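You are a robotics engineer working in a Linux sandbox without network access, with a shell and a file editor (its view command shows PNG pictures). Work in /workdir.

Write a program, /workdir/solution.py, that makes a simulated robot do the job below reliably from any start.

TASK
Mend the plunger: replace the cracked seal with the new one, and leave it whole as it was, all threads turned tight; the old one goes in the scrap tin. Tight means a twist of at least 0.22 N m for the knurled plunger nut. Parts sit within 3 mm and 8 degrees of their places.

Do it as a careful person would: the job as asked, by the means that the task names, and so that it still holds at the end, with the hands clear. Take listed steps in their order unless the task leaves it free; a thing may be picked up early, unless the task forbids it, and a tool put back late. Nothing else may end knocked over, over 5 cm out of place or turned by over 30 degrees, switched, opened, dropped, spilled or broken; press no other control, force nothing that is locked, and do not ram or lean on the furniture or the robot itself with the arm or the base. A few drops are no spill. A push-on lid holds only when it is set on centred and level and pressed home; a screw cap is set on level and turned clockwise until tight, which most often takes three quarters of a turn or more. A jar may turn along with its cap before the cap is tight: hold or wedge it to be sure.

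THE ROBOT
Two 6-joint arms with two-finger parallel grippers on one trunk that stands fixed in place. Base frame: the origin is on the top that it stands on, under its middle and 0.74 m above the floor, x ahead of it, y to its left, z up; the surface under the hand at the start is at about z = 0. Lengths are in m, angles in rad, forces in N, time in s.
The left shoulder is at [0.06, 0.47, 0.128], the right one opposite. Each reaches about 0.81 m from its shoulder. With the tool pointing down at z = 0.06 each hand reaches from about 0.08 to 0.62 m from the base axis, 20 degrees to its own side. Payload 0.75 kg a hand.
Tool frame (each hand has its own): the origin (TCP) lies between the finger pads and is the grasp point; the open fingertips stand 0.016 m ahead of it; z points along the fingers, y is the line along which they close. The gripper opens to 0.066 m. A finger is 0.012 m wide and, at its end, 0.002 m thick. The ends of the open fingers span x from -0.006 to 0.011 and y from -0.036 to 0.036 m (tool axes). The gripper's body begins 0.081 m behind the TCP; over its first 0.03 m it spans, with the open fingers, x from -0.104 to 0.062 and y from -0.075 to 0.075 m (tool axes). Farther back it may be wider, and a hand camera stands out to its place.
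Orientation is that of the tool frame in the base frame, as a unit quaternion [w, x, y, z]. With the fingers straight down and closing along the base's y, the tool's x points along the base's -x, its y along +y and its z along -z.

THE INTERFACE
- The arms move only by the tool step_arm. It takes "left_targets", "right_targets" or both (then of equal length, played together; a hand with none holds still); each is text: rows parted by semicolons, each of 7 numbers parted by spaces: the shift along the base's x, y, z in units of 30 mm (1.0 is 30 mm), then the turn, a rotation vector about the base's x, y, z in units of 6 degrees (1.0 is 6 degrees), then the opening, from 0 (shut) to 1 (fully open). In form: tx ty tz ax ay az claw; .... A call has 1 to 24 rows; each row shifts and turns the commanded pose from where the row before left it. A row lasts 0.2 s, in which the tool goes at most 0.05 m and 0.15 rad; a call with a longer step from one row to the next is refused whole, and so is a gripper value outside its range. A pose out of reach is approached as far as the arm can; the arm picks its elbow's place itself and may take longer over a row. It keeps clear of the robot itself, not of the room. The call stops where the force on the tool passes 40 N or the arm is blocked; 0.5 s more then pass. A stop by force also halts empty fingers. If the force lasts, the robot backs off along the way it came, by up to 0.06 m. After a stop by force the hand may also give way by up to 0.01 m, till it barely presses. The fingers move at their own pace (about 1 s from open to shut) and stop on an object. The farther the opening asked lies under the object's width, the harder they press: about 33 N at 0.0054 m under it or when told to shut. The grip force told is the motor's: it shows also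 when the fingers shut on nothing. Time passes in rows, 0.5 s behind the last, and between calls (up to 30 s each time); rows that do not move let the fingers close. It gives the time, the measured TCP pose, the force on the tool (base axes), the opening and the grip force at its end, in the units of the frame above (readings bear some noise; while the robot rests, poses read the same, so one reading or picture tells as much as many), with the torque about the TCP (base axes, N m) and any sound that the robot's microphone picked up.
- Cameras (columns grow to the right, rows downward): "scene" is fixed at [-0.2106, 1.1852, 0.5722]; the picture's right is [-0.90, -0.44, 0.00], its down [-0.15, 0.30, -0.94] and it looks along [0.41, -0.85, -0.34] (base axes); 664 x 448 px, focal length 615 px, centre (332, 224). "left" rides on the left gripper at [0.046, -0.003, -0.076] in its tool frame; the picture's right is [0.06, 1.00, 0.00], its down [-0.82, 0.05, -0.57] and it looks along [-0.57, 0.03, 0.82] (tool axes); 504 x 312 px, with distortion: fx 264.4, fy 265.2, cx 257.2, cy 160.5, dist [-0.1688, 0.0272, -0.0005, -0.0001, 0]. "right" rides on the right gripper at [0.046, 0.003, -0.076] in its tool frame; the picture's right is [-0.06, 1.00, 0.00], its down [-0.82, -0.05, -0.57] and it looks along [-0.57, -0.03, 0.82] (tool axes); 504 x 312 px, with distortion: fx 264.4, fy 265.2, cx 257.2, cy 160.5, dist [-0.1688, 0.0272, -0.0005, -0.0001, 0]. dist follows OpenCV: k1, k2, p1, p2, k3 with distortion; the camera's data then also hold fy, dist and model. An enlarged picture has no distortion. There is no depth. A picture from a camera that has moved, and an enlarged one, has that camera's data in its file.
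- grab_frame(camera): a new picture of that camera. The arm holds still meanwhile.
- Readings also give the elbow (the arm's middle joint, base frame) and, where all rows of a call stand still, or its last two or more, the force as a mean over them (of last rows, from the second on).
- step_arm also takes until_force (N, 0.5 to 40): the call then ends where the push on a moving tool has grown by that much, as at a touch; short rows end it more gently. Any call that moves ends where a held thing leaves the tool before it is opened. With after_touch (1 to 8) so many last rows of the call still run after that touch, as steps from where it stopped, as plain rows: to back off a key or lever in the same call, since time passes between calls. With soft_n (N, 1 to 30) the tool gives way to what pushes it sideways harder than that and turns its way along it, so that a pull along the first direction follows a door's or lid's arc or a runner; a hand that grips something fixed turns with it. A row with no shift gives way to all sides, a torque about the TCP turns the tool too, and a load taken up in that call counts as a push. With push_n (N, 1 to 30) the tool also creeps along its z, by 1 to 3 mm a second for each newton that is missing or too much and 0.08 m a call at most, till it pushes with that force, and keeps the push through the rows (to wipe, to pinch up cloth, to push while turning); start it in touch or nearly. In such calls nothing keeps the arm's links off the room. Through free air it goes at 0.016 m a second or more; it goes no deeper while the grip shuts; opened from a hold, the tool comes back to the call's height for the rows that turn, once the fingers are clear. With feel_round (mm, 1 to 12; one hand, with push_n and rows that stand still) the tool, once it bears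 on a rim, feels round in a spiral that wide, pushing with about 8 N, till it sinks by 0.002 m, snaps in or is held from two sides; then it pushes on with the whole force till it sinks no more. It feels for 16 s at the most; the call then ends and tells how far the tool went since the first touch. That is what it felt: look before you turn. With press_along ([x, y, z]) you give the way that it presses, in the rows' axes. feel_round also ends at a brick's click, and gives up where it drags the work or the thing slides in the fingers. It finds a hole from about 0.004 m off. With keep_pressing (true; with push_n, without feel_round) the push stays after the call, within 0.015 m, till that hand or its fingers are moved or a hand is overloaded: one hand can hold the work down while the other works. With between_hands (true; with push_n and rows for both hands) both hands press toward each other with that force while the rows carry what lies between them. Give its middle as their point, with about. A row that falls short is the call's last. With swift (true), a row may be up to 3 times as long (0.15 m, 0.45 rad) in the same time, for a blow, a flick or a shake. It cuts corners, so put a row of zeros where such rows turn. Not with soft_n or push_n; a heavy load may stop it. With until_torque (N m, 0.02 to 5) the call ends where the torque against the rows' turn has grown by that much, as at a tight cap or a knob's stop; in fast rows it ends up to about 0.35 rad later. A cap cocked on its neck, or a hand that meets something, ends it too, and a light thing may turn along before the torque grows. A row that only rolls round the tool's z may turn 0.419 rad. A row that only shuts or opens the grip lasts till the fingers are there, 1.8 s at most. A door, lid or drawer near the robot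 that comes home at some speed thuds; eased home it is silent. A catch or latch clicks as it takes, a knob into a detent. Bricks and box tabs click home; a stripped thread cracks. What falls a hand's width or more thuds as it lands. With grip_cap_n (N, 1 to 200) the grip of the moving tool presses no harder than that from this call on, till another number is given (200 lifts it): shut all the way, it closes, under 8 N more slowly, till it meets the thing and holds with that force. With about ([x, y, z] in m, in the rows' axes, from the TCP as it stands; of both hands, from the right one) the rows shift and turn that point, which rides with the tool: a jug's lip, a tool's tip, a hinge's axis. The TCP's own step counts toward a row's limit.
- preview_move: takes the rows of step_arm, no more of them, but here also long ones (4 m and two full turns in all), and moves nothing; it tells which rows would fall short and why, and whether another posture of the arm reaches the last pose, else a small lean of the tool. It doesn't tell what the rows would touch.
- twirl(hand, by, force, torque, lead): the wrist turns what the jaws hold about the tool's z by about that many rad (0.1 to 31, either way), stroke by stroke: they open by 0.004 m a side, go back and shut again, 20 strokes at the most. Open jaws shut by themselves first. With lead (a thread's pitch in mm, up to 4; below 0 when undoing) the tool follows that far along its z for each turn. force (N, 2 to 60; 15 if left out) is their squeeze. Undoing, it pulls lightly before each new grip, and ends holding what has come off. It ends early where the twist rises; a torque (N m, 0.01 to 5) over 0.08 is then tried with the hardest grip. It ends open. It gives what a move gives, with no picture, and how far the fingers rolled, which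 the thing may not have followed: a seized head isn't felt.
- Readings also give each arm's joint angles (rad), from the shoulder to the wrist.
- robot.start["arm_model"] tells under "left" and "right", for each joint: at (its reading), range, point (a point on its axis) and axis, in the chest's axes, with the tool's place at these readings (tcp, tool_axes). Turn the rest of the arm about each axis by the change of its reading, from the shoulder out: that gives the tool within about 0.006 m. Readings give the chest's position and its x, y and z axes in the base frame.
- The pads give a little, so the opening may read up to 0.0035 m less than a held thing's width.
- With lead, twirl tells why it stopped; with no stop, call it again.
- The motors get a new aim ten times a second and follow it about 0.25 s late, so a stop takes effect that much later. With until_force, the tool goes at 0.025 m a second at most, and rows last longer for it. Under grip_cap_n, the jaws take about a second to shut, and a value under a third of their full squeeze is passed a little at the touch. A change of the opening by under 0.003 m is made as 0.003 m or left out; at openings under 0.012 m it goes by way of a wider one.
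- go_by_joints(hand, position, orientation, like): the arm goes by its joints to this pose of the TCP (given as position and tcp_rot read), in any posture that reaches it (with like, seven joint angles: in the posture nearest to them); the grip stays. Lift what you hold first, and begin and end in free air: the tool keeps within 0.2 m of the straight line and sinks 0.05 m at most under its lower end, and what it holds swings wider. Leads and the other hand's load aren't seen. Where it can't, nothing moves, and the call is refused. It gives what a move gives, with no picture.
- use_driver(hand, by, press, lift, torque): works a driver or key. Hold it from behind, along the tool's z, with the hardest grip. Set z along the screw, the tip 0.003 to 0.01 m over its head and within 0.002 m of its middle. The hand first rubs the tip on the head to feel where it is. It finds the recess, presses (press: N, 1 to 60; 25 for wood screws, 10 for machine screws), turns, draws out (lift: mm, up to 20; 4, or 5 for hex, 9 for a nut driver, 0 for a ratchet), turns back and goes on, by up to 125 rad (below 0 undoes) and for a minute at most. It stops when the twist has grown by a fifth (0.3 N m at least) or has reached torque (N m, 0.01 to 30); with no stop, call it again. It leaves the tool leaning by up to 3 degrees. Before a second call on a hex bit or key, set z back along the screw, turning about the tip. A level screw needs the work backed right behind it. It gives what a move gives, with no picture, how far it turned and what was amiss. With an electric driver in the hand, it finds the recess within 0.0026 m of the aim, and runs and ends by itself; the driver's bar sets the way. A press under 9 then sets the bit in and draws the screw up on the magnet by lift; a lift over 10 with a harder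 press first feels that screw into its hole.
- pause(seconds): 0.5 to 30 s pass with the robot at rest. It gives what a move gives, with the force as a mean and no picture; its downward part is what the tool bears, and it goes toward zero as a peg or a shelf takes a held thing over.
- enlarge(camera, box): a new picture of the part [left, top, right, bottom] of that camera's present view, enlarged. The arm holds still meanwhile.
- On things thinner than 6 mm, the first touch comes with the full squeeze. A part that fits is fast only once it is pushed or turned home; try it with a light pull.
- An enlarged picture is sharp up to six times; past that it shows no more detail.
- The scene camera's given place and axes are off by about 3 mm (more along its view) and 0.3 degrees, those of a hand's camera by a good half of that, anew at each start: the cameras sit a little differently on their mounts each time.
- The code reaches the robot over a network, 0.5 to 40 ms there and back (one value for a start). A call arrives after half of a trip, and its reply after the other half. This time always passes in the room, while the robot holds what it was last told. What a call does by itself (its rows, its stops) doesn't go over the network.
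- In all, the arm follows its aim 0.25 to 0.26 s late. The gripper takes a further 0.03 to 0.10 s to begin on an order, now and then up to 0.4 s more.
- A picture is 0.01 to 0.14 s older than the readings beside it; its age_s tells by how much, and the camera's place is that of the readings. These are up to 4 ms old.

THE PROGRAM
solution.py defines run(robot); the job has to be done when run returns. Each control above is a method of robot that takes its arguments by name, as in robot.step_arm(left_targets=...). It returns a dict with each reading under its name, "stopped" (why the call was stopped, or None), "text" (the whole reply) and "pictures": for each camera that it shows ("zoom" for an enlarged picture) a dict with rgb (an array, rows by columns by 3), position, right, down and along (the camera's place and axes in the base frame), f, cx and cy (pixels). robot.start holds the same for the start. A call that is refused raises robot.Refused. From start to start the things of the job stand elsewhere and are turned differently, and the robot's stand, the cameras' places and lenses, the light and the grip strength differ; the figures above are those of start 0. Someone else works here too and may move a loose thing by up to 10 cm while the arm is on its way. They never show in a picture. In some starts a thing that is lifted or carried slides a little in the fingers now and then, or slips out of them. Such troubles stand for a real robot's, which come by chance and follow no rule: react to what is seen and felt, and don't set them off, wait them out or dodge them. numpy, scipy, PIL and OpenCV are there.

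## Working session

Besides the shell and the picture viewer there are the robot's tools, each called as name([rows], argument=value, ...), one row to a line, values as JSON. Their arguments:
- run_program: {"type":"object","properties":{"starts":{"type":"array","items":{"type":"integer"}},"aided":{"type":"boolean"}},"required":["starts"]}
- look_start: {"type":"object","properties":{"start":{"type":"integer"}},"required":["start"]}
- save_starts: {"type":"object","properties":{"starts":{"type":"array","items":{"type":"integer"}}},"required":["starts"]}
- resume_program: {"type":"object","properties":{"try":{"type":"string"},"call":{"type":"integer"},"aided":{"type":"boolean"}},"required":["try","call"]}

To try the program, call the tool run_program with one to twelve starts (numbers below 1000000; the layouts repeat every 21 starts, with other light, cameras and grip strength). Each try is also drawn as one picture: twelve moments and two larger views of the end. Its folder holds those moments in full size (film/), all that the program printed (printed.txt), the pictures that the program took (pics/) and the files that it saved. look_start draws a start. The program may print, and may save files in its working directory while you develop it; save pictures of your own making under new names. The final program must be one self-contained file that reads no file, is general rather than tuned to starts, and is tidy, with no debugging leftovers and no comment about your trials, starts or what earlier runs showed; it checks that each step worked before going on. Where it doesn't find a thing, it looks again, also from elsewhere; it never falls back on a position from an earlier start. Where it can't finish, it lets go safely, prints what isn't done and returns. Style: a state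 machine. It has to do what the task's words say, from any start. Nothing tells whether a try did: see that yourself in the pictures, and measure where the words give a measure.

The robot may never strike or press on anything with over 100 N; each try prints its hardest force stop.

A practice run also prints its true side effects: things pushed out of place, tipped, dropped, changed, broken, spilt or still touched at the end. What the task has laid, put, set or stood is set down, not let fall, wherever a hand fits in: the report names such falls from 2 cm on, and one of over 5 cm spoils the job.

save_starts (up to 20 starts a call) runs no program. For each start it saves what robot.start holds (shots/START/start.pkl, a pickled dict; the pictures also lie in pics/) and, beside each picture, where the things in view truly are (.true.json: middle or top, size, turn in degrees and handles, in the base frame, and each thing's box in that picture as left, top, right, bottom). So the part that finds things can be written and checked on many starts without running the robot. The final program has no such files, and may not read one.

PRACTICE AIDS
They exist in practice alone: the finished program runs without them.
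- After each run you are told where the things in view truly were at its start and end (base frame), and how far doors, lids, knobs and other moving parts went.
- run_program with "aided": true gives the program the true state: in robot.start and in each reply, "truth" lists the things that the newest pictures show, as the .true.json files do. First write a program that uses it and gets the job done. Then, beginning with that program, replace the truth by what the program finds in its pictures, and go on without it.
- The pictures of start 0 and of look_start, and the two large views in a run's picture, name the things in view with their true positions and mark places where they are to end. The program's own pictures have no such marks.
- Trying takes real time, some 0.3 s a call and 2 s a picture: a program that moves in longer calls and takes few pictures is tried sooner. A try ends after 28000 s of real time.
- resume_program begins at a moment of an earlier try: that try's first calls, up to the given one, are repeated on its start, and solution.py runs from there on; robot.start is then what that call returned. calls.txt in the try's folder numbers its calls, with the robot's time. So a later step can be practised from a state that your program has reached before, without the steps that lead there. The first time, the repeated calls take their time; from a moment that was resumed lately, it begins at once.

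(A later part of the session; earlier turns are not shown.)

```bash
cd /workdir/dev; cat hand.py job.py
```

```text
# ---------------------------------------------------------------- one hand

TIP = 15.5 * MM
ROD_TOP = 0.129
FLIP = np.diag([-1.0, 1.0, -1.0])


class Hand(Arm):
    """An arm with its camera, its load, and what pictures have shown of the errors in its readings."""

    ZOOM = [100, 0, 410, 192]

    def __init__(self, robot, name, rest):
        super().__init__(robot, name)
        view = View(robot.start["pictures"][name])
        self.rest = np.array(rest)
        self.given = inv(view.pose) @ self.pose
        self.mount = Fit(view, finger_edges(self.gap), self.given, [3 * MM] * 3 + [0.002] * 3, 12).pose
        self.offsets, self.rise = np.zeros(6), 0.0
        self.stand = self.load = self.hold = None

    def place(self):
        """The tool's true pose."""
        return frame(self.pose[:3, 3] + UP * self.rise, self.forward(self.q + self.offsets)[0][:3, :3])

    def yaw(self):
        return float(np.arctan2(*-self.place()[1::-1, 0]))

    def reading(self, pose):
        """What the arm reads when its tool truly has this pose."""
        position = pose[:3, 3] - UP * self.rise
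        q = self.solve(frame(position, pose[:3, :3]), self.q)
        error = self.forward(q + self.offsets)[0][:3, :3] @ self.forward(q)[0][:3, :3].T
        return frame(position, error.T @ pose[:3, :3])

    def learn(self, view, seen):
        """The stand is upright on the table: seeing it gives the tool's true tilt and height."""
        tool, stand = self.place(), view.eye @ seen
        level = swing(stand[:3, 2], UP)
        offset = level @ (stand[:3, 3] - tool[:3, 3])
        self.offsets[3:] += np.linalg.solve(self.forward(self.q + self.offsets)[1][3:, 3:], rotvec(level))
        self.rise = -offset[2] - self.pose[2, 3]
        self.stand = frame((tool[:3, 3] + offset) * [1, 1, 0], level @ stand[:3, :3])
        view.eye = self.place() @ inv(self.mount)

    def look(self, close=True):
        """A new picture, with the fingers masked; so is the load, once its pose in them is measured."""
        if close:
            view = View(self.robot.enlarge(camera=self.name, box=self.ZOOM)["pictures"]["zoom"])
        else:
            view = View(self.robot.grab_frame(camera=self.name)["pictures"][self.name])
        self.pose = frame((view.pose @ self.given)[:3, 3], self.pose[:3, :3])
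        view.eye = self.place() @ inv(self.mount)
        for side in (-1, 1):
            view.cover(apply(self.mount, finger_hull(self.gap, side)), 0.008 * view.focal[0])
        if self.load:
            self.inspect(view)
            view.cover(apply(self.mount @ self.hold, self.load.shape.hull()), 0.01 * view.focal[0])
        return view

    def inspect(self, view):
        """Measures how the load sits in the fingers."""
        part = self.load
        if not self.holds(part):
            raise Setback(f"the {part.name} is no longer in the fingers")
        middle = part.grip + 5 * MM
        pinched = apply(self.hold, UP * middle) * [1, 0, 1]
        pitch = np.arctan2(-self.hold[0, 2], -self.hold[2, 2])
        poses = [self.mount @ frame(pinched + deeper * UP, rot([0, pitch + more, 0]) @ FLIP) @ frame(-UP * middle)
                 for more in np.array([0, -8, 8, -17, 17, -28, 28]) * DEG for deeper in (0, -4 * MM, 4 * MM)]
        spread = [3 * MM, 0.7 * MM, 3 * MM, 0.012, 0.06, 1e-5]
        fit = best_fit(view, part.shape, poses, spread, (0.005, 0.12), UP * middle)
        if fit.support < 0.55:
            raise Setback(f"the {part.name} does not show between the fingers")
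        self.hold = inv(self.mount) @ fit.pose

    def holds(self, part):
        return abs(self.gap - part.width + 1.5 * MM) < 4 * MM

    def take(self, part, foot):
        """Shuts the fingers on a part whose foot is there."""
        self.grip(0)
        if not self.holds(part):
            raise Setback(f"the fingers missed the {part.name}")
        self.load, self.hold = part, frame(apply(inv(self.place()), foot) * [1, 0, 1], FLIP)

    def release(self):
        part, pose = self.load, self.place() @ self.hold
        self.load, part.foot = None, pose[:3, 3]
        self.grip(part.width + 16 * MM)

    def around(self, foot, tips, yaw=0.0, ahead=2.5 * MM):
        """The tool's pose with the fingertips that high over a part's foot, either side of it."""
        rotation = fingers_down(yaw)
        return frame(foot + UP * (tips + TIP) - rotation[:, 0] * ahead, rotation)

    def carrying(self, foot, yaw=0.0):
        """The tool's pose with the load upright and its foot there."""
        rotation = fingers_down(yaw) @ swing(self.hold[:3, 2], -UP)
        return frame(foot - rotation @ self.hold[:3, 3], rotation)

    def go(self, pose, **options):
        self.move(self.reading(pose), **options)

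    def lift(self, height, **options):
        """Goes straight up or down till the tool's origin is at this height."""
        pose = self.place()
        pose[2, 3] = height
        self.go(pose, **options)

    def depth(self):
        """How far the fingertips or the load reach below the tool's origin."""
        return max(TIP, self.hold[2, 3]) if self.load else TIP

    def travel(self, goal):
        """Goes up, across and down, over the things on the table and over the rod."""
        start = self.place()
        way = (goal - start)[:2, 3]
        clear = 0.05
        if self.stand is not None:
            rod = self.stand[:2, 3] - start[:2, 3]
            if np.linalg.norm(rod - way * np.clip(rod @ way / (way @ way + 1e-9), 0, 1)) < 0.085:
                clear = ROD_TOP + 0.016
        height, stops = max(start[2, 3], goal[2, 3], clear + self.depth()), []
        if np.linalg.norm(way) > 0.012:
            stops = [frame([*end[:2, 3], height], end[:3, :3]) for end in (start, goal) if height > end[2, 3] + 0.004]
        self.move(*(self.reading(pose) for pose in stops + [goal]))

    def face_ahead(self):
        """Unwinds the wrist till the camera looks away from the robot."""
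        shoulder = self.pose[:2, 3] - self.points[0, :2]
        self.roll(-np.arctan2(shoulder[1], shoulder[0]))


# ---------------------------------------------------------------- the job

PITCH = 2 * MM
NUT_FREE = 0.1276
SWING = 2.8
TIGHT, TIGHT_ENOUGH = 0.5, 0.37
REACH = 0.56


class Part:
    """grip: how high over its foot the fingertips go; seat: its foot's height on the rod."""

    def __init__(self, name, shape, colour, width, grip, seat):
        self.name, self.shape, self.colour = name, shape, colour
        self.width, self.grip, self.seat = width * MM, grip * MM, seat * MM
        self.height, self.foot = self.seat, None

    def seated(self):
        return abs(self.height - self.seat) < 2 * MM


class Job:
    """The state machine: each state is a method that returns the next one."""

    SETBACKS = 14

    def __init__(self, robot):
        self.robot = robot
        self.left = self.hand = Hand(robot, "left", (0.22, 0.36, 0.24))
        self.right = Hand(robot, "right", (0.2, -0.32, 0.26))
        self.old = Part("cracked seal", SEAL, "grey", 51, 3.5, 56)
        self.new = Part("new seal", SEAL, "orange", 51, 7, 56)
        self.nut = Part("nut", NUT, "grey", 34, 2, 115)
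        kept = [Part("spacer", SPACER, "brass", 40, 15, 60), Part("upper seal", SEAL, "orange", 51, 3.5, 86),
                Part("follower", FOLLOWER, "brass", 28, 14.5, 90), self.nut]
        self.stack, self.mended = [self.old] + kept, [self.new] + kept
        self.table = Table()
        self.part = self.tin = None
        self.tight = self.binned = False
        self.setbacks = 0

    def run(self, state):
        while state:
            try:
                state = state()
            except (Setback, self.robot.Refused) as setback:
                print(f"Setback in {state.__name__}: {setback}")
                self.setbacks += 1
                if state == self.give_up:
                    return
                state = self.recover if self.setbacks <= self.SETBACKS else self.give_up

    # ------------------------------------------------------------ states

    def survey(self):
        self.right.jump(self.right.rest)
        self.left.jump((0.14, 0.1, 0.24))
        self.find_stand()
        self.seek(self.new, np.array([0.35, 0.38, 0]))
        return self.choose

    def choose(self):
        """Picks the next step from where the parts are."""
        in_order = self.stack == self.mended[:len(self.stack)]
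        in_order = in_order and all(part.seated() or part is self.nut for part in self.stack)
        wanted = (self.mended[len(self.stack):] + [self.old])[0] if in_order else None
        if self.hand.load:
            if self.hand.load is not wanted or self.hand is not self.worker(wanted):
                return self.put_aside
            return self.put_in_tin if wanted is self.old else self.thread_on
        if not in_order:
            return self.undo_nut if self.stack[-1] is self.nut else self.lift_off
        if wanted is self.old and not self.tight:
            return self.tighten
        self.part = wanted
        return self.finish if self.binned and self.tight else self.fetch

    def undo_nut(self):
        """Turns the nut off its thread; the last stroke begins well before the end and goes past it."""
        hand, nut = self.use(self.left), self.nut
        self.part, self.tight = nut, False
        self.hover()
        for _ in range(16):
            before = nut.height
            foot = self.take_nut(-SWING)
            to_go = (NUT_FREE - (nut.height + before) / 2) / PITCH * 2 * np.pi
            turn = 2 * SWING if to_go < 3.8 else min(2 * SWING, to_go - 2.2)
            hand.roll(turn - SWING)
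            nut.height = min(nut.height + turn / (2 * np.pi) * PITCH, NUT_FREE)
            if to_go < 3.8 and self.nut_comes_off(foot):
                self.stack.pop()
                hand.face_ahead()
                return self.choose
            hand.load = None
        raise Setback("the nut does not come off")

    def lift_off(self):
        hand, part = self.use(self.left), self.stack[-1]
        self.part = part
        hand.grip(part.width + 16 * MM)
        foot = self.on_rod(self.hover(), part)
        if foot is None:
            raise Setback(f"the {part.name} does not show on the rod")
        self.reach_for(hand.around(foot, part.grip))
        hand.take(part, foot)
        hand.go(hand.carrying(self.axis(ROD_TOP + 0.014)), pace=0.01, free=False)
        self.stack.pop()
        return self.choose

    def put_aside(self):
        hand, part = self.hand, self.hand.load
        for _ in range(4):
            spot = self.free_spot(part)
            hand.travel(hand.carrying(spot + UP * 0.07))
            self.look()
            if self.room_at(spot, part) > part.shape.radius() + 0.012:
                break
        self.set_down(spot)
        if not self.confirm(part):
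            raise Setback(f"the {part.name} does not stand where it was put")
        return self.choose

    def fetch(self):
        """Picks up the wanted part; if its hand cannot reach it, the other one brings it nearer."""
        part = self.part
        worker = self.worker(part)
        hand = self.use(worker if worker.reach(part.foot) < REACH else self.other(worker))
        hand.grip(part.width + 16 * MM)
        for _ in range(4):
            if self.confirm(part):
                break
            self.seek(part, part.foot)
            if hand.reach(part.foot) > REACH:
                return self.choose
        else:
            raise Setback(f"the {part.name} does not show from near by")
        self.reach_for(hand.around(part.foot, part.grip, self.grip_yaw(part)))
        hand.take(part, part.foot)
        hand.lift(hand.place()[2, 3] + 0.03, pace=0.015)
        self.look()
        return self.choose

    def thread_on(self):
        """Brings the load's hole over the rod and lowers it to its seat, or the nut to its thread."""
        hand, part = self.hand, self.hand.load
        self.hover()
        for _ in range(6):
            self.line_up()
            if self.start_nut() if part is self.nut else self.slip_over():
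                break
            hand.go(hand.carrying(self.axis(ROD_TOP + 0.008)), pace=0.01, free=False)
        else:
            raise Setback(f"the {part.name} does not go onto the rod")
        if part is not self.nut:
            foot = self.foot() * [1, 1, 0] + UP * (part.seat - 3 * MM)
            hand.go(hand.carrying(foot), pace=0.01, free=False)
        part.height = max(part.seat, self.foot()[2])
        hand.release()
        self.stack.append(part)
        if part is not self.nut and self.on_rod(self.hover(), part) is None:
            raise Setback(f"the {part.name} does not show on the rod")
        return self.choose

    def tighten(self):
        """Runs the nut down its thread, and pulls it tight once it bears on the follower."""
        hand, nut = self.use(self.left), self.nut
        self.part, bears = nut, False
        if np.linalg.norm(hand.place()[:3, 3] - self.axis(nut.height)) > 0.03:
            self.hover()
        for _ in range(16):
            self.take_nut(0.8 if bears else SWING)
            to_go = (nut.height - nut.seat) / PITCH * 2 * np.pi
            self.bear_down(2 * MM)
            if bears and to_go < 3:
                self.tight, bears = self.pull_tight(), False
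            else:
                start = hand.q[5]
                bears = bool(hand.roll(-SWING, 0.4 if to_go > 8 else 0.24, until_torque=0.13)["stopped"])
                nut.height = max(nut.seat, nut.height - (start - hand.q[5]) / (2 * np.pi) * PITCH)
            hand.release()
            if self.tight:
                if self.on_rod(self.hover(), nut) is None or nut.height > nut.seat + 1 * MM:
                    self.tight = False
                    raise Setback("the nut is not down on the follower")
                return self.choose
        raise Setback("the nut does not come tight")

    def put_in_tin(self):
        hand, part = self.hand, self.hand.load
        self.find_tin()
        hand.travel(hand.carrying(self.tin + UP * 0.06))
        self.set_down(self.tin + UP * 4 * MM)
        if not self.confirm(part) or np.linalg.norm((part.foot - self.tin)[:2]) > 0.045:
            raise Setback(f"the {part.name} does not lie in the tin")
        self.binned = True
        return self.choose

    def recover(self):
        """Gets the hand clear, and finds out whether the part in work is held, on the rod or loose."""
        hand, part = self.hand, self.part
        hand.note(self.robot.pause(seconds=1.0))
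        at_rod = hand.stand is not None and np.linalg.norm((hand.place() - hand.stand)[:2, 3]) < 0.03
        if hand.load and (not hand.holds(hand.load) or hand.load in self.stack):
            hand.release()
        if not hand.load:
            hand.grip(0.066)
        hand.lift(max(hand.place()[2, 3], (ROD_TOP + 0.02 if at_rod else 0.06) + hand.depth()), pace=0.015, free=False)
        hand.face_ahead()
        hand.jump(hand.pose[:3, 3] + UP * 0.01)
< truncated lines 346-361 >
...nded if part not in self.stack]
        undone = ([f"fit the {name}" for name in missing] + ["tighten the nut"] * (not self.tight)
                  + ["put the cracked seal in the tin"] * (not self.binned))
        print("Not done:", ", ".join(undone))
        hand = self.hand
        if hand.load and hand.load not in self.stack and hand.holds(hand.load):
            spot = self.free_spot(hand.load)
            hand.travel(hand.carrying(spot + UP * 0.05))
            self.set_down(spot)
        hand.grip(0.066)
        hand.lift(0.17)
        hand.face_ahead()
        self.retire(hand)

    # ------------------------------------------------------------ sharing out the work

    def worker(self, part):
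        return self.right if part is self.old else self.left

    def other(self, hand):
        return self.left if hand is self.right else self.right

    def retire(self, hand):
        hand.travel(frame(hand.rest, fingers_down()))

    def use(self, hand):
        """Makes this the working hand, with the other out of its way."""
        if hand is not self.hand:
            self.retire(self.hand)
            self.hand = hand
        if hand.stand is None:
            self.find_stand()
        return hand

    # ------------------------------------------------------------ looking

    def look(self, close=True):
        view = self.hand.look(close)
        if self.hand is self.left:
            self.table.note(view)
        return view

    def facing(self, point, distance, height):
        """The tool's pose that far from a point, on its shoulder's side, with the camera facing it."""
        way = unit((point - self.hand.points[0]) * [1, 1, 0])
        return frame(point * [1, 1, 0] - way * distance + UP * height, fingers_down(np.arctan2(way[1], way[0])))

    def viewpoints(self, near):
        """Poses to search from, those that best show this point first."""
        side = 1 if self.hand is self.left else -1
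        places = [np.array([x, side * y, 0.2]) for x in (0.14, 0.26, 0.38) for y in np.arange(-0.02, 0.56, 0.11)]
        places.sort(key=lambda place: np.linalg.norm(place[:2] + [0.12, 0] - near[:2]))
        return [frame(place, fingers_down()) for place in places if self.hand.reach(place) < 0.53]

    def plunger(self, parts):
        shape = STAND
        for part in parts:
            shape = shape.plus(part.shape, part.height)
        return shape

    def find_stand(self):
        """Looks for the stand's plate, from farther off when need be, and fits the whole stand there."""
        hand = self.hand
        known = hand.stand if hand.stand is not None else self.other(hand).stand
        poses = self.viewpoints(np.array([0.4, 0.1]) if known is None else known[:3, 3])[:8]
        poses.insert(0, None if known is None else self.facing(known[:3, 3], 0.19, 0.21))
        for count in range(10):
            pose = poses.pop(0) if poses else None
            if pose is not None:
                hand.travel(pose)
            view = self.look(close=False)
            score, square = find_square(view, "grey", 0.07, 0.014)
            if score < 0.3:
                continue
            starts = [inv(view.eye) @ square @ frame(rotation=rot(UP * quarter * np.pi / 2)) for quarter in range(4)]
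            fit = best_fit(view, self.plunger(self.stack), starts, [0.02, 0.02, 0.01, 0.06, 0.06, 0.1],
                           (0.03, 0.03), UP * 0.03)
            if fit.support > 0.72 and fit.count > 300:
                return hand.learn(view, fit.pose)
            if count % 2 == 0:
                poses.insert(0, self.facing(square[:3, 3], 0.16, 0.21))
        raise Setback("the stand is not to be seen")

    def sight(self, view):
        """Fits the stand near where it was last seen, leaving out the part in work."""
        hand = self.hand
        pose = inv(view.eye) @ hand.stand
        settled = [part for part in self.stack if part is not self.part]
        screens = [(part.shape, pose @ frame(UP * part.height)) for part in self.stack
                   if part is self.part and part is not hand.load]
        tilt = 0.004 if hand.load else 0.01
        fit = best_fit(view, self.plunger(settled), [pose], [5 * MM, 5 * MM, 3 * MM, tilt, tilt, 0.04],
                       (0.1, 0.1), UP * 0.14, screens)
        if fit.support < 0.62 or fit.count < 70:
            return False
        hand.learn(view, fit.pose)
        return True

    def hover(self):
        """Goes over the rod, makes sure of the stand's place from there and returns that picture."""
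        hand = self.hand
        for _ in range(5):
            over = self.axis(ROD_TOP + 0.016)
            if np.linalg.norm((hand.place()[:3, 3] - over)[:2]) < 0.012 and hand.place()[2, 3] < over[2]:
                hand.lift(over[2] + hand.depth(), pace=0.02)
            if abs(hand.yaw()) > 1.6 or abs(hand.q[5]) > 2.2:
                hand.face_ahead()
            hand.travel(hand.carrying(over) if hand.load else hand.around(over, 4 * MM))
            view = self.look()
            if not self.sight(view):
                self.find_stand()
            elif np.linalg.norm(self.axis(over[2]) - over) < 0.012:
                return view
        raise Setback("the stand does not show from above")

    def axis(self, height):
        return self.hand.stand[:3, 3] + UP * height

    def foot(self):
        return (self.hand.place() @ self.hand.hold)[:3, 3]

    def on_rod(self, view, part):
        """The foot of the top part on the rod, if the picture shows it there; notes its height."""
        stand = inv(view.eye) @ self.hand.stand
        heights = [part.height] + list(np.arange(part.seat, ROD_TOP + 2 * MM, 2 * MM))
        spread = [0.7 * MM, 0.7 * MM, 2 * MM, 0.01, 0.01, 1e-5]
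        fit = best_fit(view, part.shape, [stand @ frame(UP * height) for height in heights], spread, (0.004, 0.004),
                       screens=[(self.plunger(self.stack[:-1]), stand)])
        if fit.support < 0.6 or fit.count < 30:
            return None
        foot = (view.eye @ fit.pose)[:3, 3]
        part.height = foot[2]
        return foot

    def loose(self):
        return [part for part in self.mended + [self.old]
                if part not in self.stack and part is not self.hand.load and part.foot is not None]

    def colour_fits(self, view, part, foot):
        radius = 0.5 * (part.width / 2 + 9 * MM)
        turns = np.linspace(0, 2 * np.pi, 24, endpoint=False)
        ring = foot + np.c_[radius * np.cos(turns), radius * np.sin(turns), np.full(24, part.shape.face())]
        pixels = view.pixels(apply(inv(view.eye), ring))
        red, blue = np.median(view.sample(view.hues, pixels), axis=0)
        if part.shape is not SEAL:
            return (blue < -0.4) == (part.colour == "brass")
        return (red - blue > 0.6) == (part.colour == "orange")

    def seek(self, part, near):
        """Searches the table for a part that no other known part accounts for."""
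        for pose in self.viewpoints(near):
            self.hand.travel(pose)
            view = self.look(close=False)
            for score, foot in find_rings(view, part.shape, 5 * MM, TOP, 1.5 * MM, 4):
                others = [other.foot for other in self.loose() if other is not part and other.shape is part.shape
                          and other.colour == part.colour]
                if (score > 0.33 and self.colour_fits(view, part, foot)
                        and all(np.linalg.norm((foot - other)[:2]) > 0.035 for other in others)):
                    part.foot = foot
                    return
        raise Setback(f"the {part.name} is not to be seen")

    def confirm(self, part):
        """Looks at a loose part from just above it, and notes exactly where it stands."""
        hand = self.hand
        for _ in range(3):
            aimed = part.foot
            hand.travel(hand.around(aimed, 0.05, self.grip_yaw(part)))
            view = self.look()
            area = [aimed[:2] - 0.05, aimed[:2] + 0.05]
            found = [find_rings(view, part.shape, aimed[2] + more, area, 1 * MM, 1)[0] for more in (0, -7 * MM, 7 * MM)]
            poses = [inv(view.eye) @ frame(foot) for _, foot in sorted(found, key=lambda ring: -ring[0])]
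            fit = best_fit(view, part.shape, poses, [3 * MM, 3 * MM, 5 * MM, 0.015, 0.015, 1e-5], (0.01, 0.01))
            foot = (view.eye @ fit.pose)[:3, 3]
            if fit.support < 0.62 or fit.count < 40 or not self.colour_fits(view, part, foot):
                return False
            part.foot = foot
            if np.linalg.norm((foot - aimed)[:2]) < 0.012:
                return True
        return False

    def find_tin(self):
        """Finds the tin, and makes sure of its place from just before it."""
        hand = self.hand
        poses, before = self.viewpoints(np.array([0.37, -0.08]))[:8], None
        while poses:
            hand.travel(poses.pop(0))
            score, square = find_square(hand.look(close=False), "red", 0.065, 0.02)
            if score < 0.3:
                continue
            self.tin = square[:3, 3]
            if before is not None and score > 0.5 and np.linalg.norm(self.tin - before) < 0.025:
                return
            if before is None or np.linalg.norm(self.tin - before) >= 0.025:
                before = self.tin
                poses.insert(0, frame(self.tin + [-0.04, 0, 0.17], fingers_down()))
        raise Setback("the scrap tin is not to be seen")

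    # ------------------------------------------------------------ room on the table

    def room(self, part):
        taken = [(other.foot, other.shape.radius()) for other in self.loose() if other is not part]
        return self.table.room(taken + [(self.axis(0), 0.085)])

    def room_at(self, spot, part):
        return self.room(part).flat[np.linalg.norm(self.table.points - spot, axis=-1).argmin()]

    def free_spot(self, part):
        """A bare place within reach; within both hands' reach if the part is the other hand's to take."""
        points = self.table.points
        shared = part is self.old or self.hand is self.right
        wish = np.array([0.2, -0.01, 0]) if shared else self.axis(0) + [-0.16, 0.04, 0]
        cost = np.linalg.norm(points - wish, axis=-1) + 20 * np.maximum(0.05 - self.room(part), 0)
        cost += 20 * np.maximum(0.13 - points[..., 0], 0)
        for hand in (self.left, self.right) if shared else (self.hand,):
            cost += 20 * np.maximum(np.linalg.norm(points[..., :2] - hand.points[0, :2], axis=-1) - 0.53, 0)
        return points.reshape(-1, 3)[cost.argmin()].copy()

    def grip_yaw(self, part):
        """The least turn of the tool that keeps its body off the rod and its fingers off other things."""
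        things = [(other.foot, other.shape.radius()) for other in self.loose() if other is not part]
        things.append((self.axis(0), 0.026))

        def overlap(yaw):
            back = fingers_down(yaw).T
            x, y, _ = back @ (self.axis(0) - part.foot)
            total = max(0, min(x + 0.125, 0.082 - x, 0.095 - abs(y)))
            for middle, radius in things:
                x, y, _ = back @ (middle - part.foot)
                total += max(0, min(radius + 0.014 - abs(x), part.width / 2 + radius + 0.024 - abs(y)))
            return total + 0.001 * abs(yaw)

        return min(np.arange(-90, 91, 15) * DEG, key=overlap)

    # ------------------------------------------------------------ handling

    def reach_for(self, pose, across=1.2 * MM):
        goal = self.hand.reading(pose)
        if np.linalg.norm(self.hand.miss(goal)[:3]) > 6 * MM:
            self.hand.move(goal, pace=0.015)
        self.hand.settle(goal, across)

    def set_down(self, spot):
        hand = self.hand
        hand.go(hand.carrying(spot - UP * 4 * MM), pace=0.012, free=False)
        part = hand.load
        hand.release()
        part.foot[2] = spot[2]

    def line_up(self):
        """Brings the load's hole just over the rod's end, and checks that in a picture."""
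        hand = self.hand
        for _ in range(4):
            self.reach_for(hand.carrying(self.axis(ROD_TOP + 5 * MM)), 0.5 * MM)
            if not self.sight(self.look()):
                raise Setback("the stand does not show past the load")
            if np.linalg.norm((self.foot() - self.axis(0))[:2]) < 0.9 * MM:
                return

    def slip_over(self):
        hand = self.hand
        for depth in (7 * MM, 11 * MM):
            hand.go(hand.carrying(self.axis(ROD_TOP - depth)), pace=0.004, free=False)
            if self.foot()[2] < ROD_TOP - 4 * MM:
                return True
        return False

    def start_nut(self):
        """Sets the nut on the rod's end and gives it the first turn without letting go."""
        hand = self.hand
        hand.roll(SWING)
        self.sight(self.look())
        self.reach_for(hand.carrying(self.axis(ROD_TOP + 3 * MM), hand.yaw()), 0.5 * MM)
        hand.go(hand.carrying(self.axis(NUT_FREE - 3 * MM), hand.yaw()), pace=0.004, free=False)
        stopped = hand.roll(-SWING, 0.3, until_torque=0.15)["stopped"]
        seen = self.sight(self.look())
        off = self.foot() - self.axis(NUT_FREE)
        if seen and not stopped and np.linalg.norm(off[:2]) < 1.5 * MM and off[2] < 0.6 * MM:
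            return True
        hand.roll(SWING)
        return False

    def take_nut(self, angle):
        """With open jaws, turns the wrist to this angle; then grips the nut on the wrist's axis."""
        hand, nut = self.hand, self.nut
        hand.grip(nut.width + 16 * MM)
        hand.roll(angle)
        view = self.look()
        foot = self.on_rod(view, nut) if self.sight(view) else None
        if foot is None:
            raise Setback("the nut does not show on the rod")
        self.reach_for(hand.around(foot, -2 * MM, hand.yaw(), 0.5 * MM), 0.9 * MM)
        hand.take(nut, foot)
        return foot

    def nut_comes_off(self, foot):
        """Lifts the nut a little and sees whether the stand has stayed behind."""
        hand = self.hand
        height, rise = hand.place()[2, 3], hand.rise
        hand.lift(height + 0.012, pace=0.006, free=False)
        if self.sight(self.look()) and self.foot()[2] > NUT_FREE + 4 * MM:
            hand.lift(ROD_TOP + 0.016 + hand.depth(), pace=0.02)
            return True
        hand.rise = rise
        hand.lift(height, pace=0.006, free=False)
        return False

    def bear_down(self, depth):
        self.hand.lift(self.hand.place()[2, 3] - depth, free=False)

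    def pull_tight(self):
        """Turns on in small steps while reading the twist; near the mark the fingers may slide."""
        hand, most = self.hand, 0.0
        for _ in range(20):
            twist = hand.roll(hand.aim[5] - 0.045)[hand.name + "_wrist_torque"][2]
            most = max(most, twist)
            if twist > TIGHT:
                break
        hand.roll(hand.q[5])
        return most > TIGHT_ENOUGH


def run(robot):
    job = Job(robot)
    job.run(job.survey)
```

```bash
cd /workdir; cat build.sh; cat dev/h.py; sed -n 205,232p dev/job.py
```

```text
#!/bin/bash
cd /workdir/dev
if [ "$1" = final ]; then cat geo.py vis.py find.py arm.py hand.py job.py > ../solution.py
else cat geo.py vis.py find.py arm.py hand.py job.py h.py $1 > ../solution.py; fi
python3 -c "import runpy; runpy.run_path('/workdir/solution.py')" && wc -l ../solution.py


# ================================================================ DEV HARNESS
import pickle, os, time, sys
STATES='survey choose undo_nut lift_off put_aside fetch thread_on tighten put_in_tin recover finish give_up turn_over'.split(); STATES=[s for s in STATES if hasattr(Job,s)]
np.set_printoptions(precision=1, suppress=True, linewidth=200)
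LOG=[]; OUT=[]; DEV=dict(calls=0,truth=[],t=0,state='',pic=None)
def say(*a):
    OUT.append(f"[{DEV['calls']} {DEV['t']:.0f}s] "+' '.join(str(x) for x in a))
class Spy:
    def __init__(s,robot): s.r=robot; s.start=robot.start; s.Refused=robot.Refused
    def __getattr__(s,n):
        def call(**k):
            DEV['calls']+=1
            r=getattr(s.r,n)(**k)
            if r.get('pictures'): DEV['pic']=list(r['pictures'].values())[0]; DEV['truth']=r.get('truth') or []
            DEV['t']=r.get('time_s',DEV['t'])
            ex=[l for l in r['text'].split('\n') if 'ound' in l or 'stopped' in l]
            if ex and n!='enlarge' and n!='grab_frame': say('  !!',ex)
            return r
        return call
def tr(*names):
    return ' '.join(f"{t['name'][-6:]}{[round(c*1000) for c in t['centre']]}"+(f"t{t['tilt']}" if t['tilt'] else '') for t in DEV['truth'] if 'centre' in t and any(n in t['name'] for n in names) and 'size' in t)
def wrap(cls,name,after):
    f=getattr(cls,name)
    def g(self,*a,**k):
        r=f(self,*a,**k); after(self,r,*a,**k); return r
    g.__name__=name; setattr(cls,name,g)
_look=Hand.look
def look_(self,close=True):
    n=len(LOG); LOG.append(dict(tag=f"{DEV['state']} {DEV['calls']+1}",fits=[]))
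    try: return _look(self,close)
    finally:
        p=dict(DEV['pic']); p['jpg']=cv2.imencode('.png',np.asarray(p.pop('rgb')))[1]
        LOG[n].update(pic=p,pose=self.pose,place=self.place(),gap=self.gap,mount=self.mount,truth=DEV['truth'],hand=self.name,hold=self.hold,load=self.load and self.load.name,stand=self.stand,q=self.q)
Hand.look=look_
_best=best_fit
def best_fit(view,shape,poses,*a,**k):
    f=_best(view,shape,poses,*a,**k); DEV['fit']=f
    if LOG and hasattr(f,'marks'): LOG[-1]['fits'].append(dict(px=f.marks[0].astype(np.float32),found=f.found,pose=f.pose,start=poses[0],support=f.support,who=sys._getframe(1).f_code.co_name))
    return f
def fs(): return f"s{DEV['fit'].support:.2f}/{DEV['fit'].count}"
wrap(Hand,'inspect',lambda h,r,v: say('   hold',h.hold[:3,3]*1000,h.hold[:2,2]/DEG,fs(),'gap',h.gap))
wrap(Job,'sight',lambda j,r,v: say('   sight',r,fs(),j.hand.stand[:2,3]*1000,'rise',round(j.hand.rise*1000,1),j.hand.offsets[3:]/DEG,*(['foot',(j.foot()-j.axis(0))*1000] if j.hand.load else []),tr('stand',j.part.name.split()[-1] if j.hand.load else 'zzz')))
wrap(Job,'on_rod',lambda j,r,v,p: say('   on_rod',p.name,None if r is None else (r-j.axis(0))*1000,fs()))
wrap(Job,'confirm',lambda j,r,p: say('   confirm',p.name,r,p.foot*1000,fs(),tr(p.name.split()[-1])))
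wrap(Job,'seek',lambda j,r,p,n: say('   seek',p.name,p.foot*1000,tr(p.name.split()[-1])))
wrap(Job,'find_stand',lambda j,r: say('   find_stand',j.hand.name,j.hand.stand[:2,3]*1000,fs(),j.hand.offsets[3:]/DEG,round(j.hand.rise*1000,1),tr('stand')))
wrap(Job,'find_tin',lambda j,r: say('   find_tin',j.tin*1000,tr('tin')))
wrap(Job,'free_spot',lambda j,r,p: say('   spot',r*1000,round(j.room_at(r,p)*1000)))
wrap(Job,'slip_over',lambda j,r: say('   slip_over',r,(j.foot()-j.axis(0))*1000,j.hand.lead()*1000))
wrap(Job,'start_nut',lambda j,r: say('   start_nut',r,(j.foot()-j.axis(0))*1000))
wrap(Job,'pull_tight',lambda j,r: say('   pull_tight',r))
wrap(Hand,'take',lambda h,r,p,f: say('   take',p.name,h.hold[:3,3]*1000,h.gap,h.reply[h.name+'_finger_force']))
_rel=Hand.release
def rel_(h):
    say('   release',h.load.name,(h.place()@h.hold)[:3,3]*1000,'lead',h.lead()*1000); _rel(h)
Hand.release=rel_
wrap(Arm,'roll',lambda h,r,*a,**k: h.gap<.04 and say('   roll',round(h.q[5],2),'T',r[h.name+'_wrist_torque'][2],h.place()[:3,3]*1000))
_settle=Arm.settle
def settle_(h,goal,*a,**k):
    m=h.miss(goal)[:3]*1000; c=DEV['calls']; r=_settle(h,goal,*a,**k); say('   settle',m,'->',h.miss(goal)[:3]*1000,r,DEV['calls']-c); return r
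Arm.settle=settle_
def freeze(o,memo):
    if isinstance(o,Spy): return ('@robot',)
    if isinstance(o,Shape): return ('@shape',[k for k,v in globals().items() if v is o][0])
    if isinstance(o,(Job,Hand,Part,Table)):
        if id(o) in memo: return ('@ref',id(o))
        memo[id(o)]=1; return ('@obj',id(o),type(o).__name__,{k:freeze(v,memo) for k,v in o.__dict__.items() if k!='reply'})
    if isinstance(o,list): return [freeze(v,memo) for v in o]
    return o
def thaw(o,memo,robot):
    if isinstance(o,list): return [thaw(v,memo,robot) for v in o]
    if isinstance(o,tuple) and o and isinstance(o[0],str):
        if o[0]=='@robot': return robot
        if o[0]=='@shape': return globals()[o[1]]
        if o[0]=='@ref': return memo[o[1]]
        if o[0]=='@obj':
            x=memo[o[1]]=object.__new__(globals()[o[2]]); x.__dict__.update({k:thaw(v,memo,robot) for k,v in o[3].items()}); return x
    return o
CK={}
def state_wrap(name):
    f=getattr(Job,name)
    def g(self):
        DEV['state']=name
        if name!='choose':
            CK[DEV['calls']]=pickle.dumps((name,freeze(self,{}))); say(name.upper(),self.part and self.part.name)
        try: return f(self)
        except Exception as e: say('SETBACK',repr(e)); raise
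    g.__name__=name; setattr(Job,name,g)
for _n in STATES: state_wrap(_n)
def run(robot):
    spy=Spy(robot); t0=time.process_time()
    try:
        if 'scene' in robot.start.get('pictures',{}) and robot.start.get('time_s',0)==0:
            job=Job(spy); state=job.survey; pickle.dump(robot.start,open('start.pkl','wb'))
        else:
            d,c=open('/workdir/dev/resume.txt').read().split(); DEV['calls']=int(c)
            spy.start=pickle.load(open(f'/workdir/runs/{d}/start.pkl','rb')); pickle.dump(spy.start,open('start.pkl','wb'))
            name,fz=pickle.loads(pickle.load(open(f'/workdir/runs/{d}/ck.pkl','rb'))[int(c)]); job=thaw(fz,{},spy); state=getattr(job,name)
        if 'experiment' in globals(): experiment(job,state)
        else: job.run(state)
    finally:
        pickle.dump(LOG,open('log.pkl','wb')); pickle.dump(CK,open('ck.pkl','wb')); open('out.txt','w').write('\n'.join(OUT)+'\n')
        print('cpu',round(time.process_time()-t0),'looks',len(LOG))
        if hand.load and (not hand.holds(hand.load) or hand.load in self.stack):
            hand.release()
        if not hand.load:
            hand.grip(0.066)
        hand.lift(max(hand.place()[2, 3], (ROD_TOP + 0.02 if at_rod else 0.06) + hand.depth()), pace=0.015, free=False)
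        hand.face_ahead()
        hand.jump(hand.pose[:3, 3] + UP * 0.01)
        if self.left.stand is None or self.new.foot is None:
            return self.survey
        if at_rod and part and not hand.load and self.stack[-1:] != [part]:
            self.stack.append(part)
        if at_rod and part and not hand.load and self.on_rod(self.hover(), part) is None:
            self.stack.pop()
            part.foot = self.axis(0)
        return self.choose

    def finish(self):
        self.retire(self.hand)
        print("Done: the new seal is in, the nut is tight and the cracked seal lies in the tin.")

    def give_up(self):
        """Sets down what is held, takes the hand away and tells what is left to do."""
        missing = [part.name for part in self.mended if part not in self.stack]
        undone = ([f"fit the {name}" for name in missing] + ["tighten the nut"] * (not self.tight)
                  + ["put the cracked seal in the tin"] * (not self.binned))
        print("Not done:", ", ".join(undone))
        hand = self.hand
        if hand.load and hand.load not in self.stack and hand.holds(hand.load):
```

```bash
cd /workdir/dev; cat vis.py find.py
```

```text
# ---------------------------------------------------------------- shapes

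class Shape:
    """Edges and solids of a thing in its own frame (given in mm; z up from its foot)."""

    def __init__(self, rings=(), circles=(), sides=(), lines=()):
        self.rings = np.array(rings, float).reshape(-1, 4) * MM
        self.circles = np.array(circles, float).reshape(-1, 2) * MM
        self.sides = np.array(sides, float).reshape(-1, 3) * MM
        self.lines = np.array(lines, float).reshape(-1, 2, 3) * MM

    def plus(self, other, height):
        both = Shape()
        both.rings = np.vstack([self.rings, other.rings + [0, 0, height, height]])
        both.circles = np.vstack([self.circles, other.circles + [0, height]])
        both.sides = np.vstack([self.sides, other.sides + [0, height, height]])
        both.lines = np.vstack([self.lines, other.lines + [0, 0, height]])
        return both

    def radius(self):
        return float(self.circles[:, 0].max())

    def face(self):
        """The height of the face round the hole."""
        return float(self.circles[self.circles[:, 0] < 0.01, 1].max())

    def hull(self):
        turns = np.linspace(0, 2 * np.pi, 12, endpoint=False)
        return np.vstack([np.c_[radius * 1.04 * np.cos(turns), radius * 1.04 * np.sin(turns), np.full(12, z)]
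                          for radius, z in self.circles if radius > 0.01])

    def edges(self, eye):
        """Points on the edges, their tangents and the number of the edge that each lies on."""
        points, tangents = [], []
        for radius, z in self.circles:
            a = np.linspace(0, 2 * np.pi, int(16 + radius * 2000), endpoint=False)
            points.append(np.c_[radius * np.cos(a), radius * np.sin(a), np.full(len(a), z)])
            tangents.append(np.c_[-np.sin(a), np.cos(a), 0 * a])
        lines = list(self.lines)
        reach, bearing = np.hypot(eye[0], eye[1]), np.arctan2(eye[1], eye[0])
        for radius, low, high in self.sides:
            if reach > radius * 1.15:
                for a in bearing + np.array([-1, 1]) * np.arccos(radius / reach):
                    x, y = radius * np.cos(a), radius * np.sin(a)
                    lines.append(np.array([[x, y, low], [x, y, high]]))
        for start, end in lines:
            count = int(np.clip(np.linalg.norm(end - start) / 0.0025, 3, 40))
            points.append(start + np.outer((np.arange(count) + 0.5) / count, end - start))
            tangents.append(np.tile(unit(end - start), (count, 1)))
        numbers = np.repeat(np.arange(len(points)), [len(p) for p in points])
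        return np.vstack(points), np.vstack(tangents), numbers

    def hides(self, points, eye, grow=-0.4 * MM):
        """Which points lie behind the solids (rings: inner and outer radius, foot, top)."""
        ray = eye - points
        rise = np.where(np.abs(ray[:, 2]) < 1e-9, 1e-9, ray[:, 2])
        a = (ray[:, :2] ** 2).sum(1) + 1e-12
        b = (ray[:, :2] * points[:, :2]).sum(1)
        c = (points[:, :2] ** 2).sum(1)
        hidden = np.zeros(len(points), bool)
        for inner, outer, low, high in self.rings:
            ends = np.stack([low - grow - points[:, 2], high + grow - points[:, 2]]) / rise
            t0, t1 = np.maximum(ends.min(0), 0), np.minimum(ends.max(0), 1)
            nearest = np.clip(-b / a, t0, np.maximum(t0, t1))
            least, first, last = (a * t * t + 2 * b * t + c for t in (nearest, t0, t1))
            hidden |= ((t1 > t0) & (least < (outer + grow) ** 2)
                       & (np.maximum(first, last) > max(inner - grow, 0) ** 2 * (inner > 0)))
        return hidden


def square(half, z, gap):
    ends = half - gap
    return ([[(-ends, s, z), (ends, s, z)] for s in (-half, half)]
            + [[(s, -ends, z), (s, ends, z)] for s in (-half, half)])


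LABEL = ([[(-44, y, 15.6), (44, y, 15.6)] for y in (-45.2, -59.5)]
         + [[(x, -47, 15.6), (x, -58, 15.6)] for x in (-45.1, 45.1)])
STAND = Shape(rings=[(0, 23, 16, 34), (0, 16, 34, 48), (0, 21.5, 48.5, 55.5), (0, 7.7, 56, 128.3)],
              circles=[(21.7, 55.6), (21.7, 48.3), (6.7, 129), (23.1, 16)],
              sides=[(23.1, 17, 32), (7.8, 58, 108), (7.95, 113, 127)], lines=square(69.4, 13.6, 6) + LABEL)
SEAL = Shape(rings=[(8.3, 25, 0, 4), (22, 25.2, 3, 14)],
             circles=[(25.5, 15.3), (22.4, 14), (20.5, 4), (8.3, 4), (8.3, 1.2), (25.5, 3.4)])
SPACER = Shape(rings=[(8.3, 19.5, 0, 25.5)],
               circles=[(20, 25.1), (20, 0.3), (9.1, 26), (8.3, 24.7), (8.3, 1)], sides=[(20, 2, 24)])
FOLLOWER = Shape(rings=[(8.3, 19.7, 0, 10), (8.3, 13.7, 10, 24.6)],
                 circles=[(20, 9.7), (20, 0.3), (14, 24.5), (8.3, 25), (8.3, 1)], sides=[(14, 12, 24)])
NUT = Shape(rings=[(8.3, 16.6, 0, 15.6)],
            circles=[(17, 15.5), (17, 0), (9.3, 16), (8.3, 14.6), (8.3, 1.4)], sides=[(17, 2, 14)])


def finger_edges(gap):
    lines = []
    for side in (-1, 1):
        y = side * gap / 2 / MM
        lines += [[(8.2, y, 15.5), (-0.6, y, 15.5)], [(-1.5, y, 14), (-7.1, y, -16.5)],
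                  [(9, y + side * 3, 14), (13, y + side * 13, -8.5)]]
    return Shape(lines=lines)


def finger_hull(gap, side):
    corners = np.array([(9, 0, 15.5), (-1.5, 0, 15.5), (9, 2.5, 15.5), (-1.5, 2.5, 15.5),
                        (-14, 0, -55), (18, 0, -55), (-14, 60, -55), (18, 32, -41), (18, 60, -55)]) * MM
    return (corners + [0, gap / 2, 0]) * [1, side, 1]


# ---------------------------------------------------------------- pictures

class View:
    """One picture with its lens, and a mask of the pixels that show the room."""

    def __init__(self, picture):
        self.rgb = np.asarray(picture["rgb"])
        self.height, self.width = self.rgb.shape[:2]
        self.focal = np.array([picture["f"], picture.get("fy", picture["f"])], float)
        self.centre = np.array([picture["cx"], picture["cy"]], float) - 0.5
        self.dist = np.array(picture.get("dist", np.zeros(5)), float)
        across, along = unit(picture["right"]), unit(picture["along"])
        down = unit(np.cross(along, across))
        self.pose = frame(picture["position"], np.stack([np.cross(down, along), down, along], 1))
        self.smooth = cv2.GaussianBlur(self.rgb.astype(np.float32), (0, 0), 0.8)
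        mix = np.array([[1 / 3, 1 / 3, 1 / 3], [1, -1, 0], [0.5, 0.5, -1]], np.float32)
        self.tones = (np.sqrt(self.smooth + 6) * 20) @ mix.T
        self.hues = np.log((self.smooth[..., [0, 2]] + 4) / (self.smooth[..., [1]] + 4))
        self.free = np.ones((self.height, self.width), np.uint8)
        self.eye = self.pose

    def pixels(self, points):
        """Pixels of points in the camera's frame."""
        depth = np.maximum(points[..., 2], 1e-3)
        x, y = points[..., 0] / depth, points[..., 1] / depth
        k1, k2, p1, p2, k3 = self.dist
        rr = np.minimum(x * x + y * y, 4.0)
        radial = 1 + rr * (k1 + rr * (k2 + rr * k3))
        bent = np.stack([x * radial + 2 * p1 * x * y + p2 * (rr + 2 * x * x),
                         y * radial + 2 * p2 * x * y + p1 * (rr + 2 * y * y)], -1)
        return bent * self.focal + self.centre

    def sample(self, image, pixels):
        pixels = np.clip(pixels, -1e4, 1e4).astype(np.float32)
        flat = pixels if pixels.ndim == 3 else pixels[None]
        found = cv2.remap(image, flat, None, cv2.INTER_LINEAR, borderMode=cv2.BORDER_REPLICATE)
        return found if pixels.ndim == 3 else found[0]

    def shows(self, pixels, margin=2):
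        u, v = np.moveaxis(np.rint(np.clip(pixels, -1e4, 1e4)).astype(int), -1, 0)
        inside = (u >= margin) & (u < self.width - margin) & (v >= margin) & (v < self.height - margin)
        return inside & (self.free[np.clip(v, 0, self.height - 1), np.clip(u, 0, self.width - 1)] > 0)

    def cover(self, corners, margin):
        """Masks the convex body with these corners (camera's frame)."""
        steps = np.linspace(0, 1, 6)[:, None, None, None]
        points = (corners[:, None] * steps + corners[None] * (1 - steps)).reshape(-1, 3)
        hull = cv2.convexHull(np.clip(self.pixels(points), -3000, 3000).astype(np.int32))
        cv2.fillConvexPoly(self.free, hull, 0)
        cv2.polylines(self.free, [hull], True, 0, int(2 * margin + 1))


class Fit:
    """A shape's pose in the camera's frame, fitted to the picture's edges.

    The pose given is the prior; spread holds its standard deviations: shifts along and
    turns about the shape's own axes, the turns being taken about the pivot.
    """

    def __init__(self, view, shape, pose, spread, reach, pivot=(0, 0, 0), screens=()):
        self.view, self.shape, self.screens = view, shape, screens
        self.prior, self.pivot = pose, np.asarray(pivot, float)
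        self.spread = np.asarray(spread, float)
        self.change = np.zeros(6)
        fine = 1.5 + 0.002 * view.focal[0]
        for width in np.geomspace(max(reach, fine), fine, 5):
            self.step(width)
        self.pose = self.moved(self.change)

    def moved(self, change):
        turn = rot(change[3:])
        return self.prior @ frame(change[:3] + self.pivot - turn @ self.pivot, turn)

    def step(self, width):
        view, pose = self.view, self.moved(self.change)
        points, pixels, normals, numbers = outline(view, self.shape, pose, self.screens)
        self.count, self.support, self.doubt = len(points), 0.0, self.spread
        if len(points) < 8:
            return
        offsets, strength = edge_peaks(view, pixels, normals, width * 1.6)
        rows, start = np.arange(len(points)), self.change.copy()

        def across(change):
            return ((view.pixels(apply(self.moved(change), points)) - pixels) * normals).sum(1)

        slopes = np.stack([across(start + e * 1e-5) for e in np.eye(6)], 1) / 1e-5 * self.spread
        for sigma in width * np.array([0.8, 0.6, 0.45, 0.35]):
            gaps = offsets - (slopes @ ((self.change - start) / self.spread))[:, None]
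            likely = strength * np.exp(-0.5 * (gaps / sigma) ** 2)
            best = likely.argmax(1)
            weight = likely[rows, best] / (likely.sum(1) + 0.15) / (2.5 * sigma) ** 2
            normal = (slopes.T * weight) @ slopes + np.eye(6)
            pull = slopes.T @ (weight * gaps[rows, best]) - self.change / self.spread
            self.change = self.change + np.linalg.solve(normal, pull) * self.spread
        self.found = (np.abs(gaps[rows, best]) < 2 * sigma) & (strength[rows, best] > 0.15)
        self.support = float(self.found.mean())
        self.doubt = np.sqrt(np.diag(np.linalg.inv(normal))) * self.spread
        self.marks = pixels, normals, gaps[rows, best], numbers


def outline(view, shape, pose, screens=()):
    """The visible edge points of a shape at a pose, with their pixels and normals."""
    eye = inv(pose)[:3, 3]
    points, tangents, numbers = shape.edges(eye)
    placed = apply(pose, points)
    pixels = view.pixels(placed)
    keep = view.shows(pixels) & (placed[:, 2] > 0.01) & ~shape.hides(points, eye)
    for screen, screen_pose in screens:
        back = inv(screen_pose)
        keep &= ~screen.hides(apply(back, placed), back[:3, 3], 1.0 * MM)
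    ahead = unit(view.pixels(apply(pose, points[keep] + tangents[keep] * 1e-4)) - pixels[keep])
    return points[keep], pixels[keep], ahead[:, ::-1] * [1, -1], numbers[keep]


def edge_peaks(view, pixels, normals, reach):
    """Along each normal: where the colour changes most (to a part of a pixel) and how much (0 to 1)."""
    steps = np.arange(-int(reach) - 3, int(reach) + 4.0)
    grid = pixels[:, None] + steps[None, :, None] * normals[:, None]
    aside = (normals[:, ::-1] * [1, -1])[:, None] * 1.5
    profile = sum(view.sample(view.tones, grid + k * aside) for k in (-1, 0, 1)) / 3
    change = np.linalg.norm(profile[:, 2:] - profile[:, :-2], axis=2)
    before, here, after = change[:, :-2], change[:, 1:-1], change[:, 2:]
    peak = (here >= before) & (here > after) & view.shows(grid[:, 2:-2], 1)
    nudge = np.clip(0.5 * (before - after) / np.minimum(before - 2 * here + after, -1e-6), -0.5, 0.5)
    return steps[2:-2] + nudge, peak * here ** 2 / (here ** 2 + 14.0 ** 2)


def slide(view, shape, pose, reach, screens=()):
    """Shifts a pose so that its edges lie best on the picture's, within reach (columns, rows)."""
    points, pixels, normals, _ = outline(view, shape, pose, screens)
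    if len(pixels) < 8:
        return 0.0, pose
    spans = [np.arange(-int(far / 1.5), int(far / 1.5) + 1) * 1.5 for far in reach]
    shifts = np.stack(np.meshgrid(*spans), -1).reshape(-1, 2)
    some = slice(None, None, 1 + len(pixels) // 250)
    spots, normals = pixels[None, some] + shifts[:, None], normals[some]
    change = np.linalg.norm(view.sample(view.tones, spots + 1.5 * normals)
                            - view.sample(view.tones, spots - 1.5 * normals), axis=2)
    scores = (change ** 2 / (change ** 2 + 20.0 ** 2) * view.shows(spots)).mean(1)
    depth = np.median(apply(pose, points)[:, 2])
    return scores.max(), frame(np.r_[shifts[scores.argmax()] / view.focal * depth, 0]) @ pose


def best_fit(view, shape, poses, spread, reach, pivot=(0, 0, 0), screens=()):
    """The best fit that starts from the first pose as it is, or from any slid by up to reach (angles)."""
    fits = [Fit(view, shape, poses[0], spread, 0.015 * view.focal[0], pivot, screens)]
    if fits[0].support < 0.85 or fits[0].count < 60:
        slid = [slide(view, shape, pose, np.asarray(reach) * view.focal, screens) for pose in poses]
        slid.sort(key=lambda found: -found[0])
        fits += [Fit(view, shape, pose, spread, wide * view.focal[0], pivot, screens)
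                 for _, pose in slid[:3] for wide in (0.012, 0.028)]
    most = max(fit.count for fit in fits)
    return max(fits, key=lambda fit: fit.support * (fit.count > 0.6 * most))


# ---------------------------------------------------------------- finding things on the table

HUES = {"grey": (0.0, 0.04), "table": (-0.09, -0.24), "wood": (0.25, -0.41),
        "orange": (0.47, -0.58), "red": (0.68, -0.22), "brass": (0.25, -0.95)}
TOP = np.array([[0.04, -0.40], [0.60, 0.72]])


def hue_names(hues):
    """The nearest named colour for each pair log(red / green), log(blue / green)."""
    gaps = ((hues[..., None, :] - np.array(list(HUES.values()), np.float32)) ** 2).sum(-1)
    return np.array(list(HUES))[gaps.argmin(-1)]


class Plan:
    """A picture laid flat on the level plane at height z."""

    def __init__(self, view, z, area, step):
        x, y = np.meshgrid(*(np.arange(low, high, step) for low, high in np.transpose(area)), indexing="ij")
        self.view, self.points = view, np.stack([x, y, np.full(x.shape, z)], -1)
        local = apply(inv(view.eye), self.points)
        self.pixels = view.pixels(local)
        self.seen = view.shows(self.pixels) & (local[..., 2] > 0.5 * np.linalg.norm(local, axis=-1))

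    def colours(self):
        return hue_names(self.view.sample(self.view.hues, self.pixels))

    def brightness(self):
        return self.view.sample(self.view.smooth, self.pixels).mean(-1)

    def grain(self):
        """The edges' directions as complex numbers of twice their angle, up to 1 long."""
        tones = self.view.sample(self.view.tones, self.pixels)
        slope = cv2.Sobel(tones, -1, 0, 1) / 4 + 1j * cv2.Sobel(tones, -1, 1, 0) / 4
        inside = cv2.erode(self.seen.astype(np.uint8), np.ones((3, 3)))
        return (slope ** 2).sum(-1) / ((np.abs(slope) ** 2).sum(-1) + 12.0 ** 2) * inside


def correlate(image, kernel):
    return cv2.filter2D(image.astype(np.float32), -1, kernel.astype(np.float32), borderType=cv2.BORDER_CONSTANT)


def disc(radius, step):
    """A square of offsets round a middle, as complex numbers."""
    span = np.arange(-int(radius / step), int(radius / step) + 1) * step
    return span[:, None] + 1j * span[None]


def find_square(view, colour, half, z):
    """How well (0 to 1) a square of this colour shows in the picture, and its pose."""
    step = 3 * MM
    plan = Plan(view, z, TOP, step)
    colours, brightness = plan.colours(), plan.brightness()
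    alike, table = colours == colour, plan.seen & (colours == "table")
    if colour == "grey" and table.any():
        alike &= brightness < 1.6 * np.median(brightness[table])
    votes, best = np.where(alike, 1.0, -1.0) * plan.seen, (0.0, np.eye(4))
    for yaw in np.arange(0, 90, 4) * DEG:
        offsets = disc(1.5 * (half + 0.02), step) * np.exp(-1j * yaw)
        out = np.maximum(np.abs(offsets.real), np.abs(offsets.imag)) - half
        inner, outer = (out < 0) & (out > -0.03), (out > 0) & (out < 0.02)
        scores = correlate(votes + 0.6 * plan.seen, inner / inner.sum() - 0.7 * outer / outer.sum()) / 1.88
        at = np.unravel_index(scores.argmax(), scores.shape)
        if scores[at] > best[0]:
            best = float(scores[at]), frame(plan.points[at] * [1, 1, 0], rot(UP * yaw))
    return best


def find_rings(view, shape, ground, area, step, count):
    """The places on a level ground where a round shape's circles show best, with their scores."""
    scores = 0
    for radius, z in shape.circles:
        plan = Plan(view, ground + z, area, step)
        offsets = disc(radius + 3 * step, step)
        ring = np.exp(-0.5 * ((np.abs(offsets) - radius) / (0.7 * step)) ** 2)
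        kernel, grain = ring / ring.sum() * np.exp(2j * np.angle(offsets)), plan.grain()
        scores = scores + correlate(grain.real, kernel.real) + correlate(grain.imag, kernel.imag)
    scores, found = scores / len(shape.circles), []
    for _ in range(count):
        at = np.unravel_index(scores.argmax(), scores.shape)
        found.append((float(scores[at]), np.r_[plan.points[at][:2], ground]))
        scores[np.linalg.norm(plan.points - plan.points[at], axis=-1) < 0.02] = -1
    return found


class Table:
    """Where the table has been seen to be bare."""

    STEP = 4 * MM

    def __init__(self):
        self.bare = None

    def note(self, view):
        plan = Plan(view, 0.0, TOP, self.STEP)
        if self.bare is None:
            self.bare, self.points = np.zeros(plan.seen.shape, bool), plan.points
        self.bare[plan.seen] = (plan.colours() == "table")[plan.seen]

    def room(self, taken):
        """Each place's distance from the nearest thing; taken lists more of them (middle, radius)."""
        bare = cv2.medianBlur(self.bare.astype(np.uint8), 3)
        room = cv2.distanceTransform(np.pad(bare, 1), cv2.DIST_L2, 5)[1:-1, 1:-1] * self.STEP
        for middle, radius in taken:
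            room = np.minimum(room, np.linalg.norm(self.points[..., :2] - middle[:2], axis=-1) - radius)
        return room
```

```bash
cd /workdir; ./build.sh
```

```text
1365 ../solution.py
```

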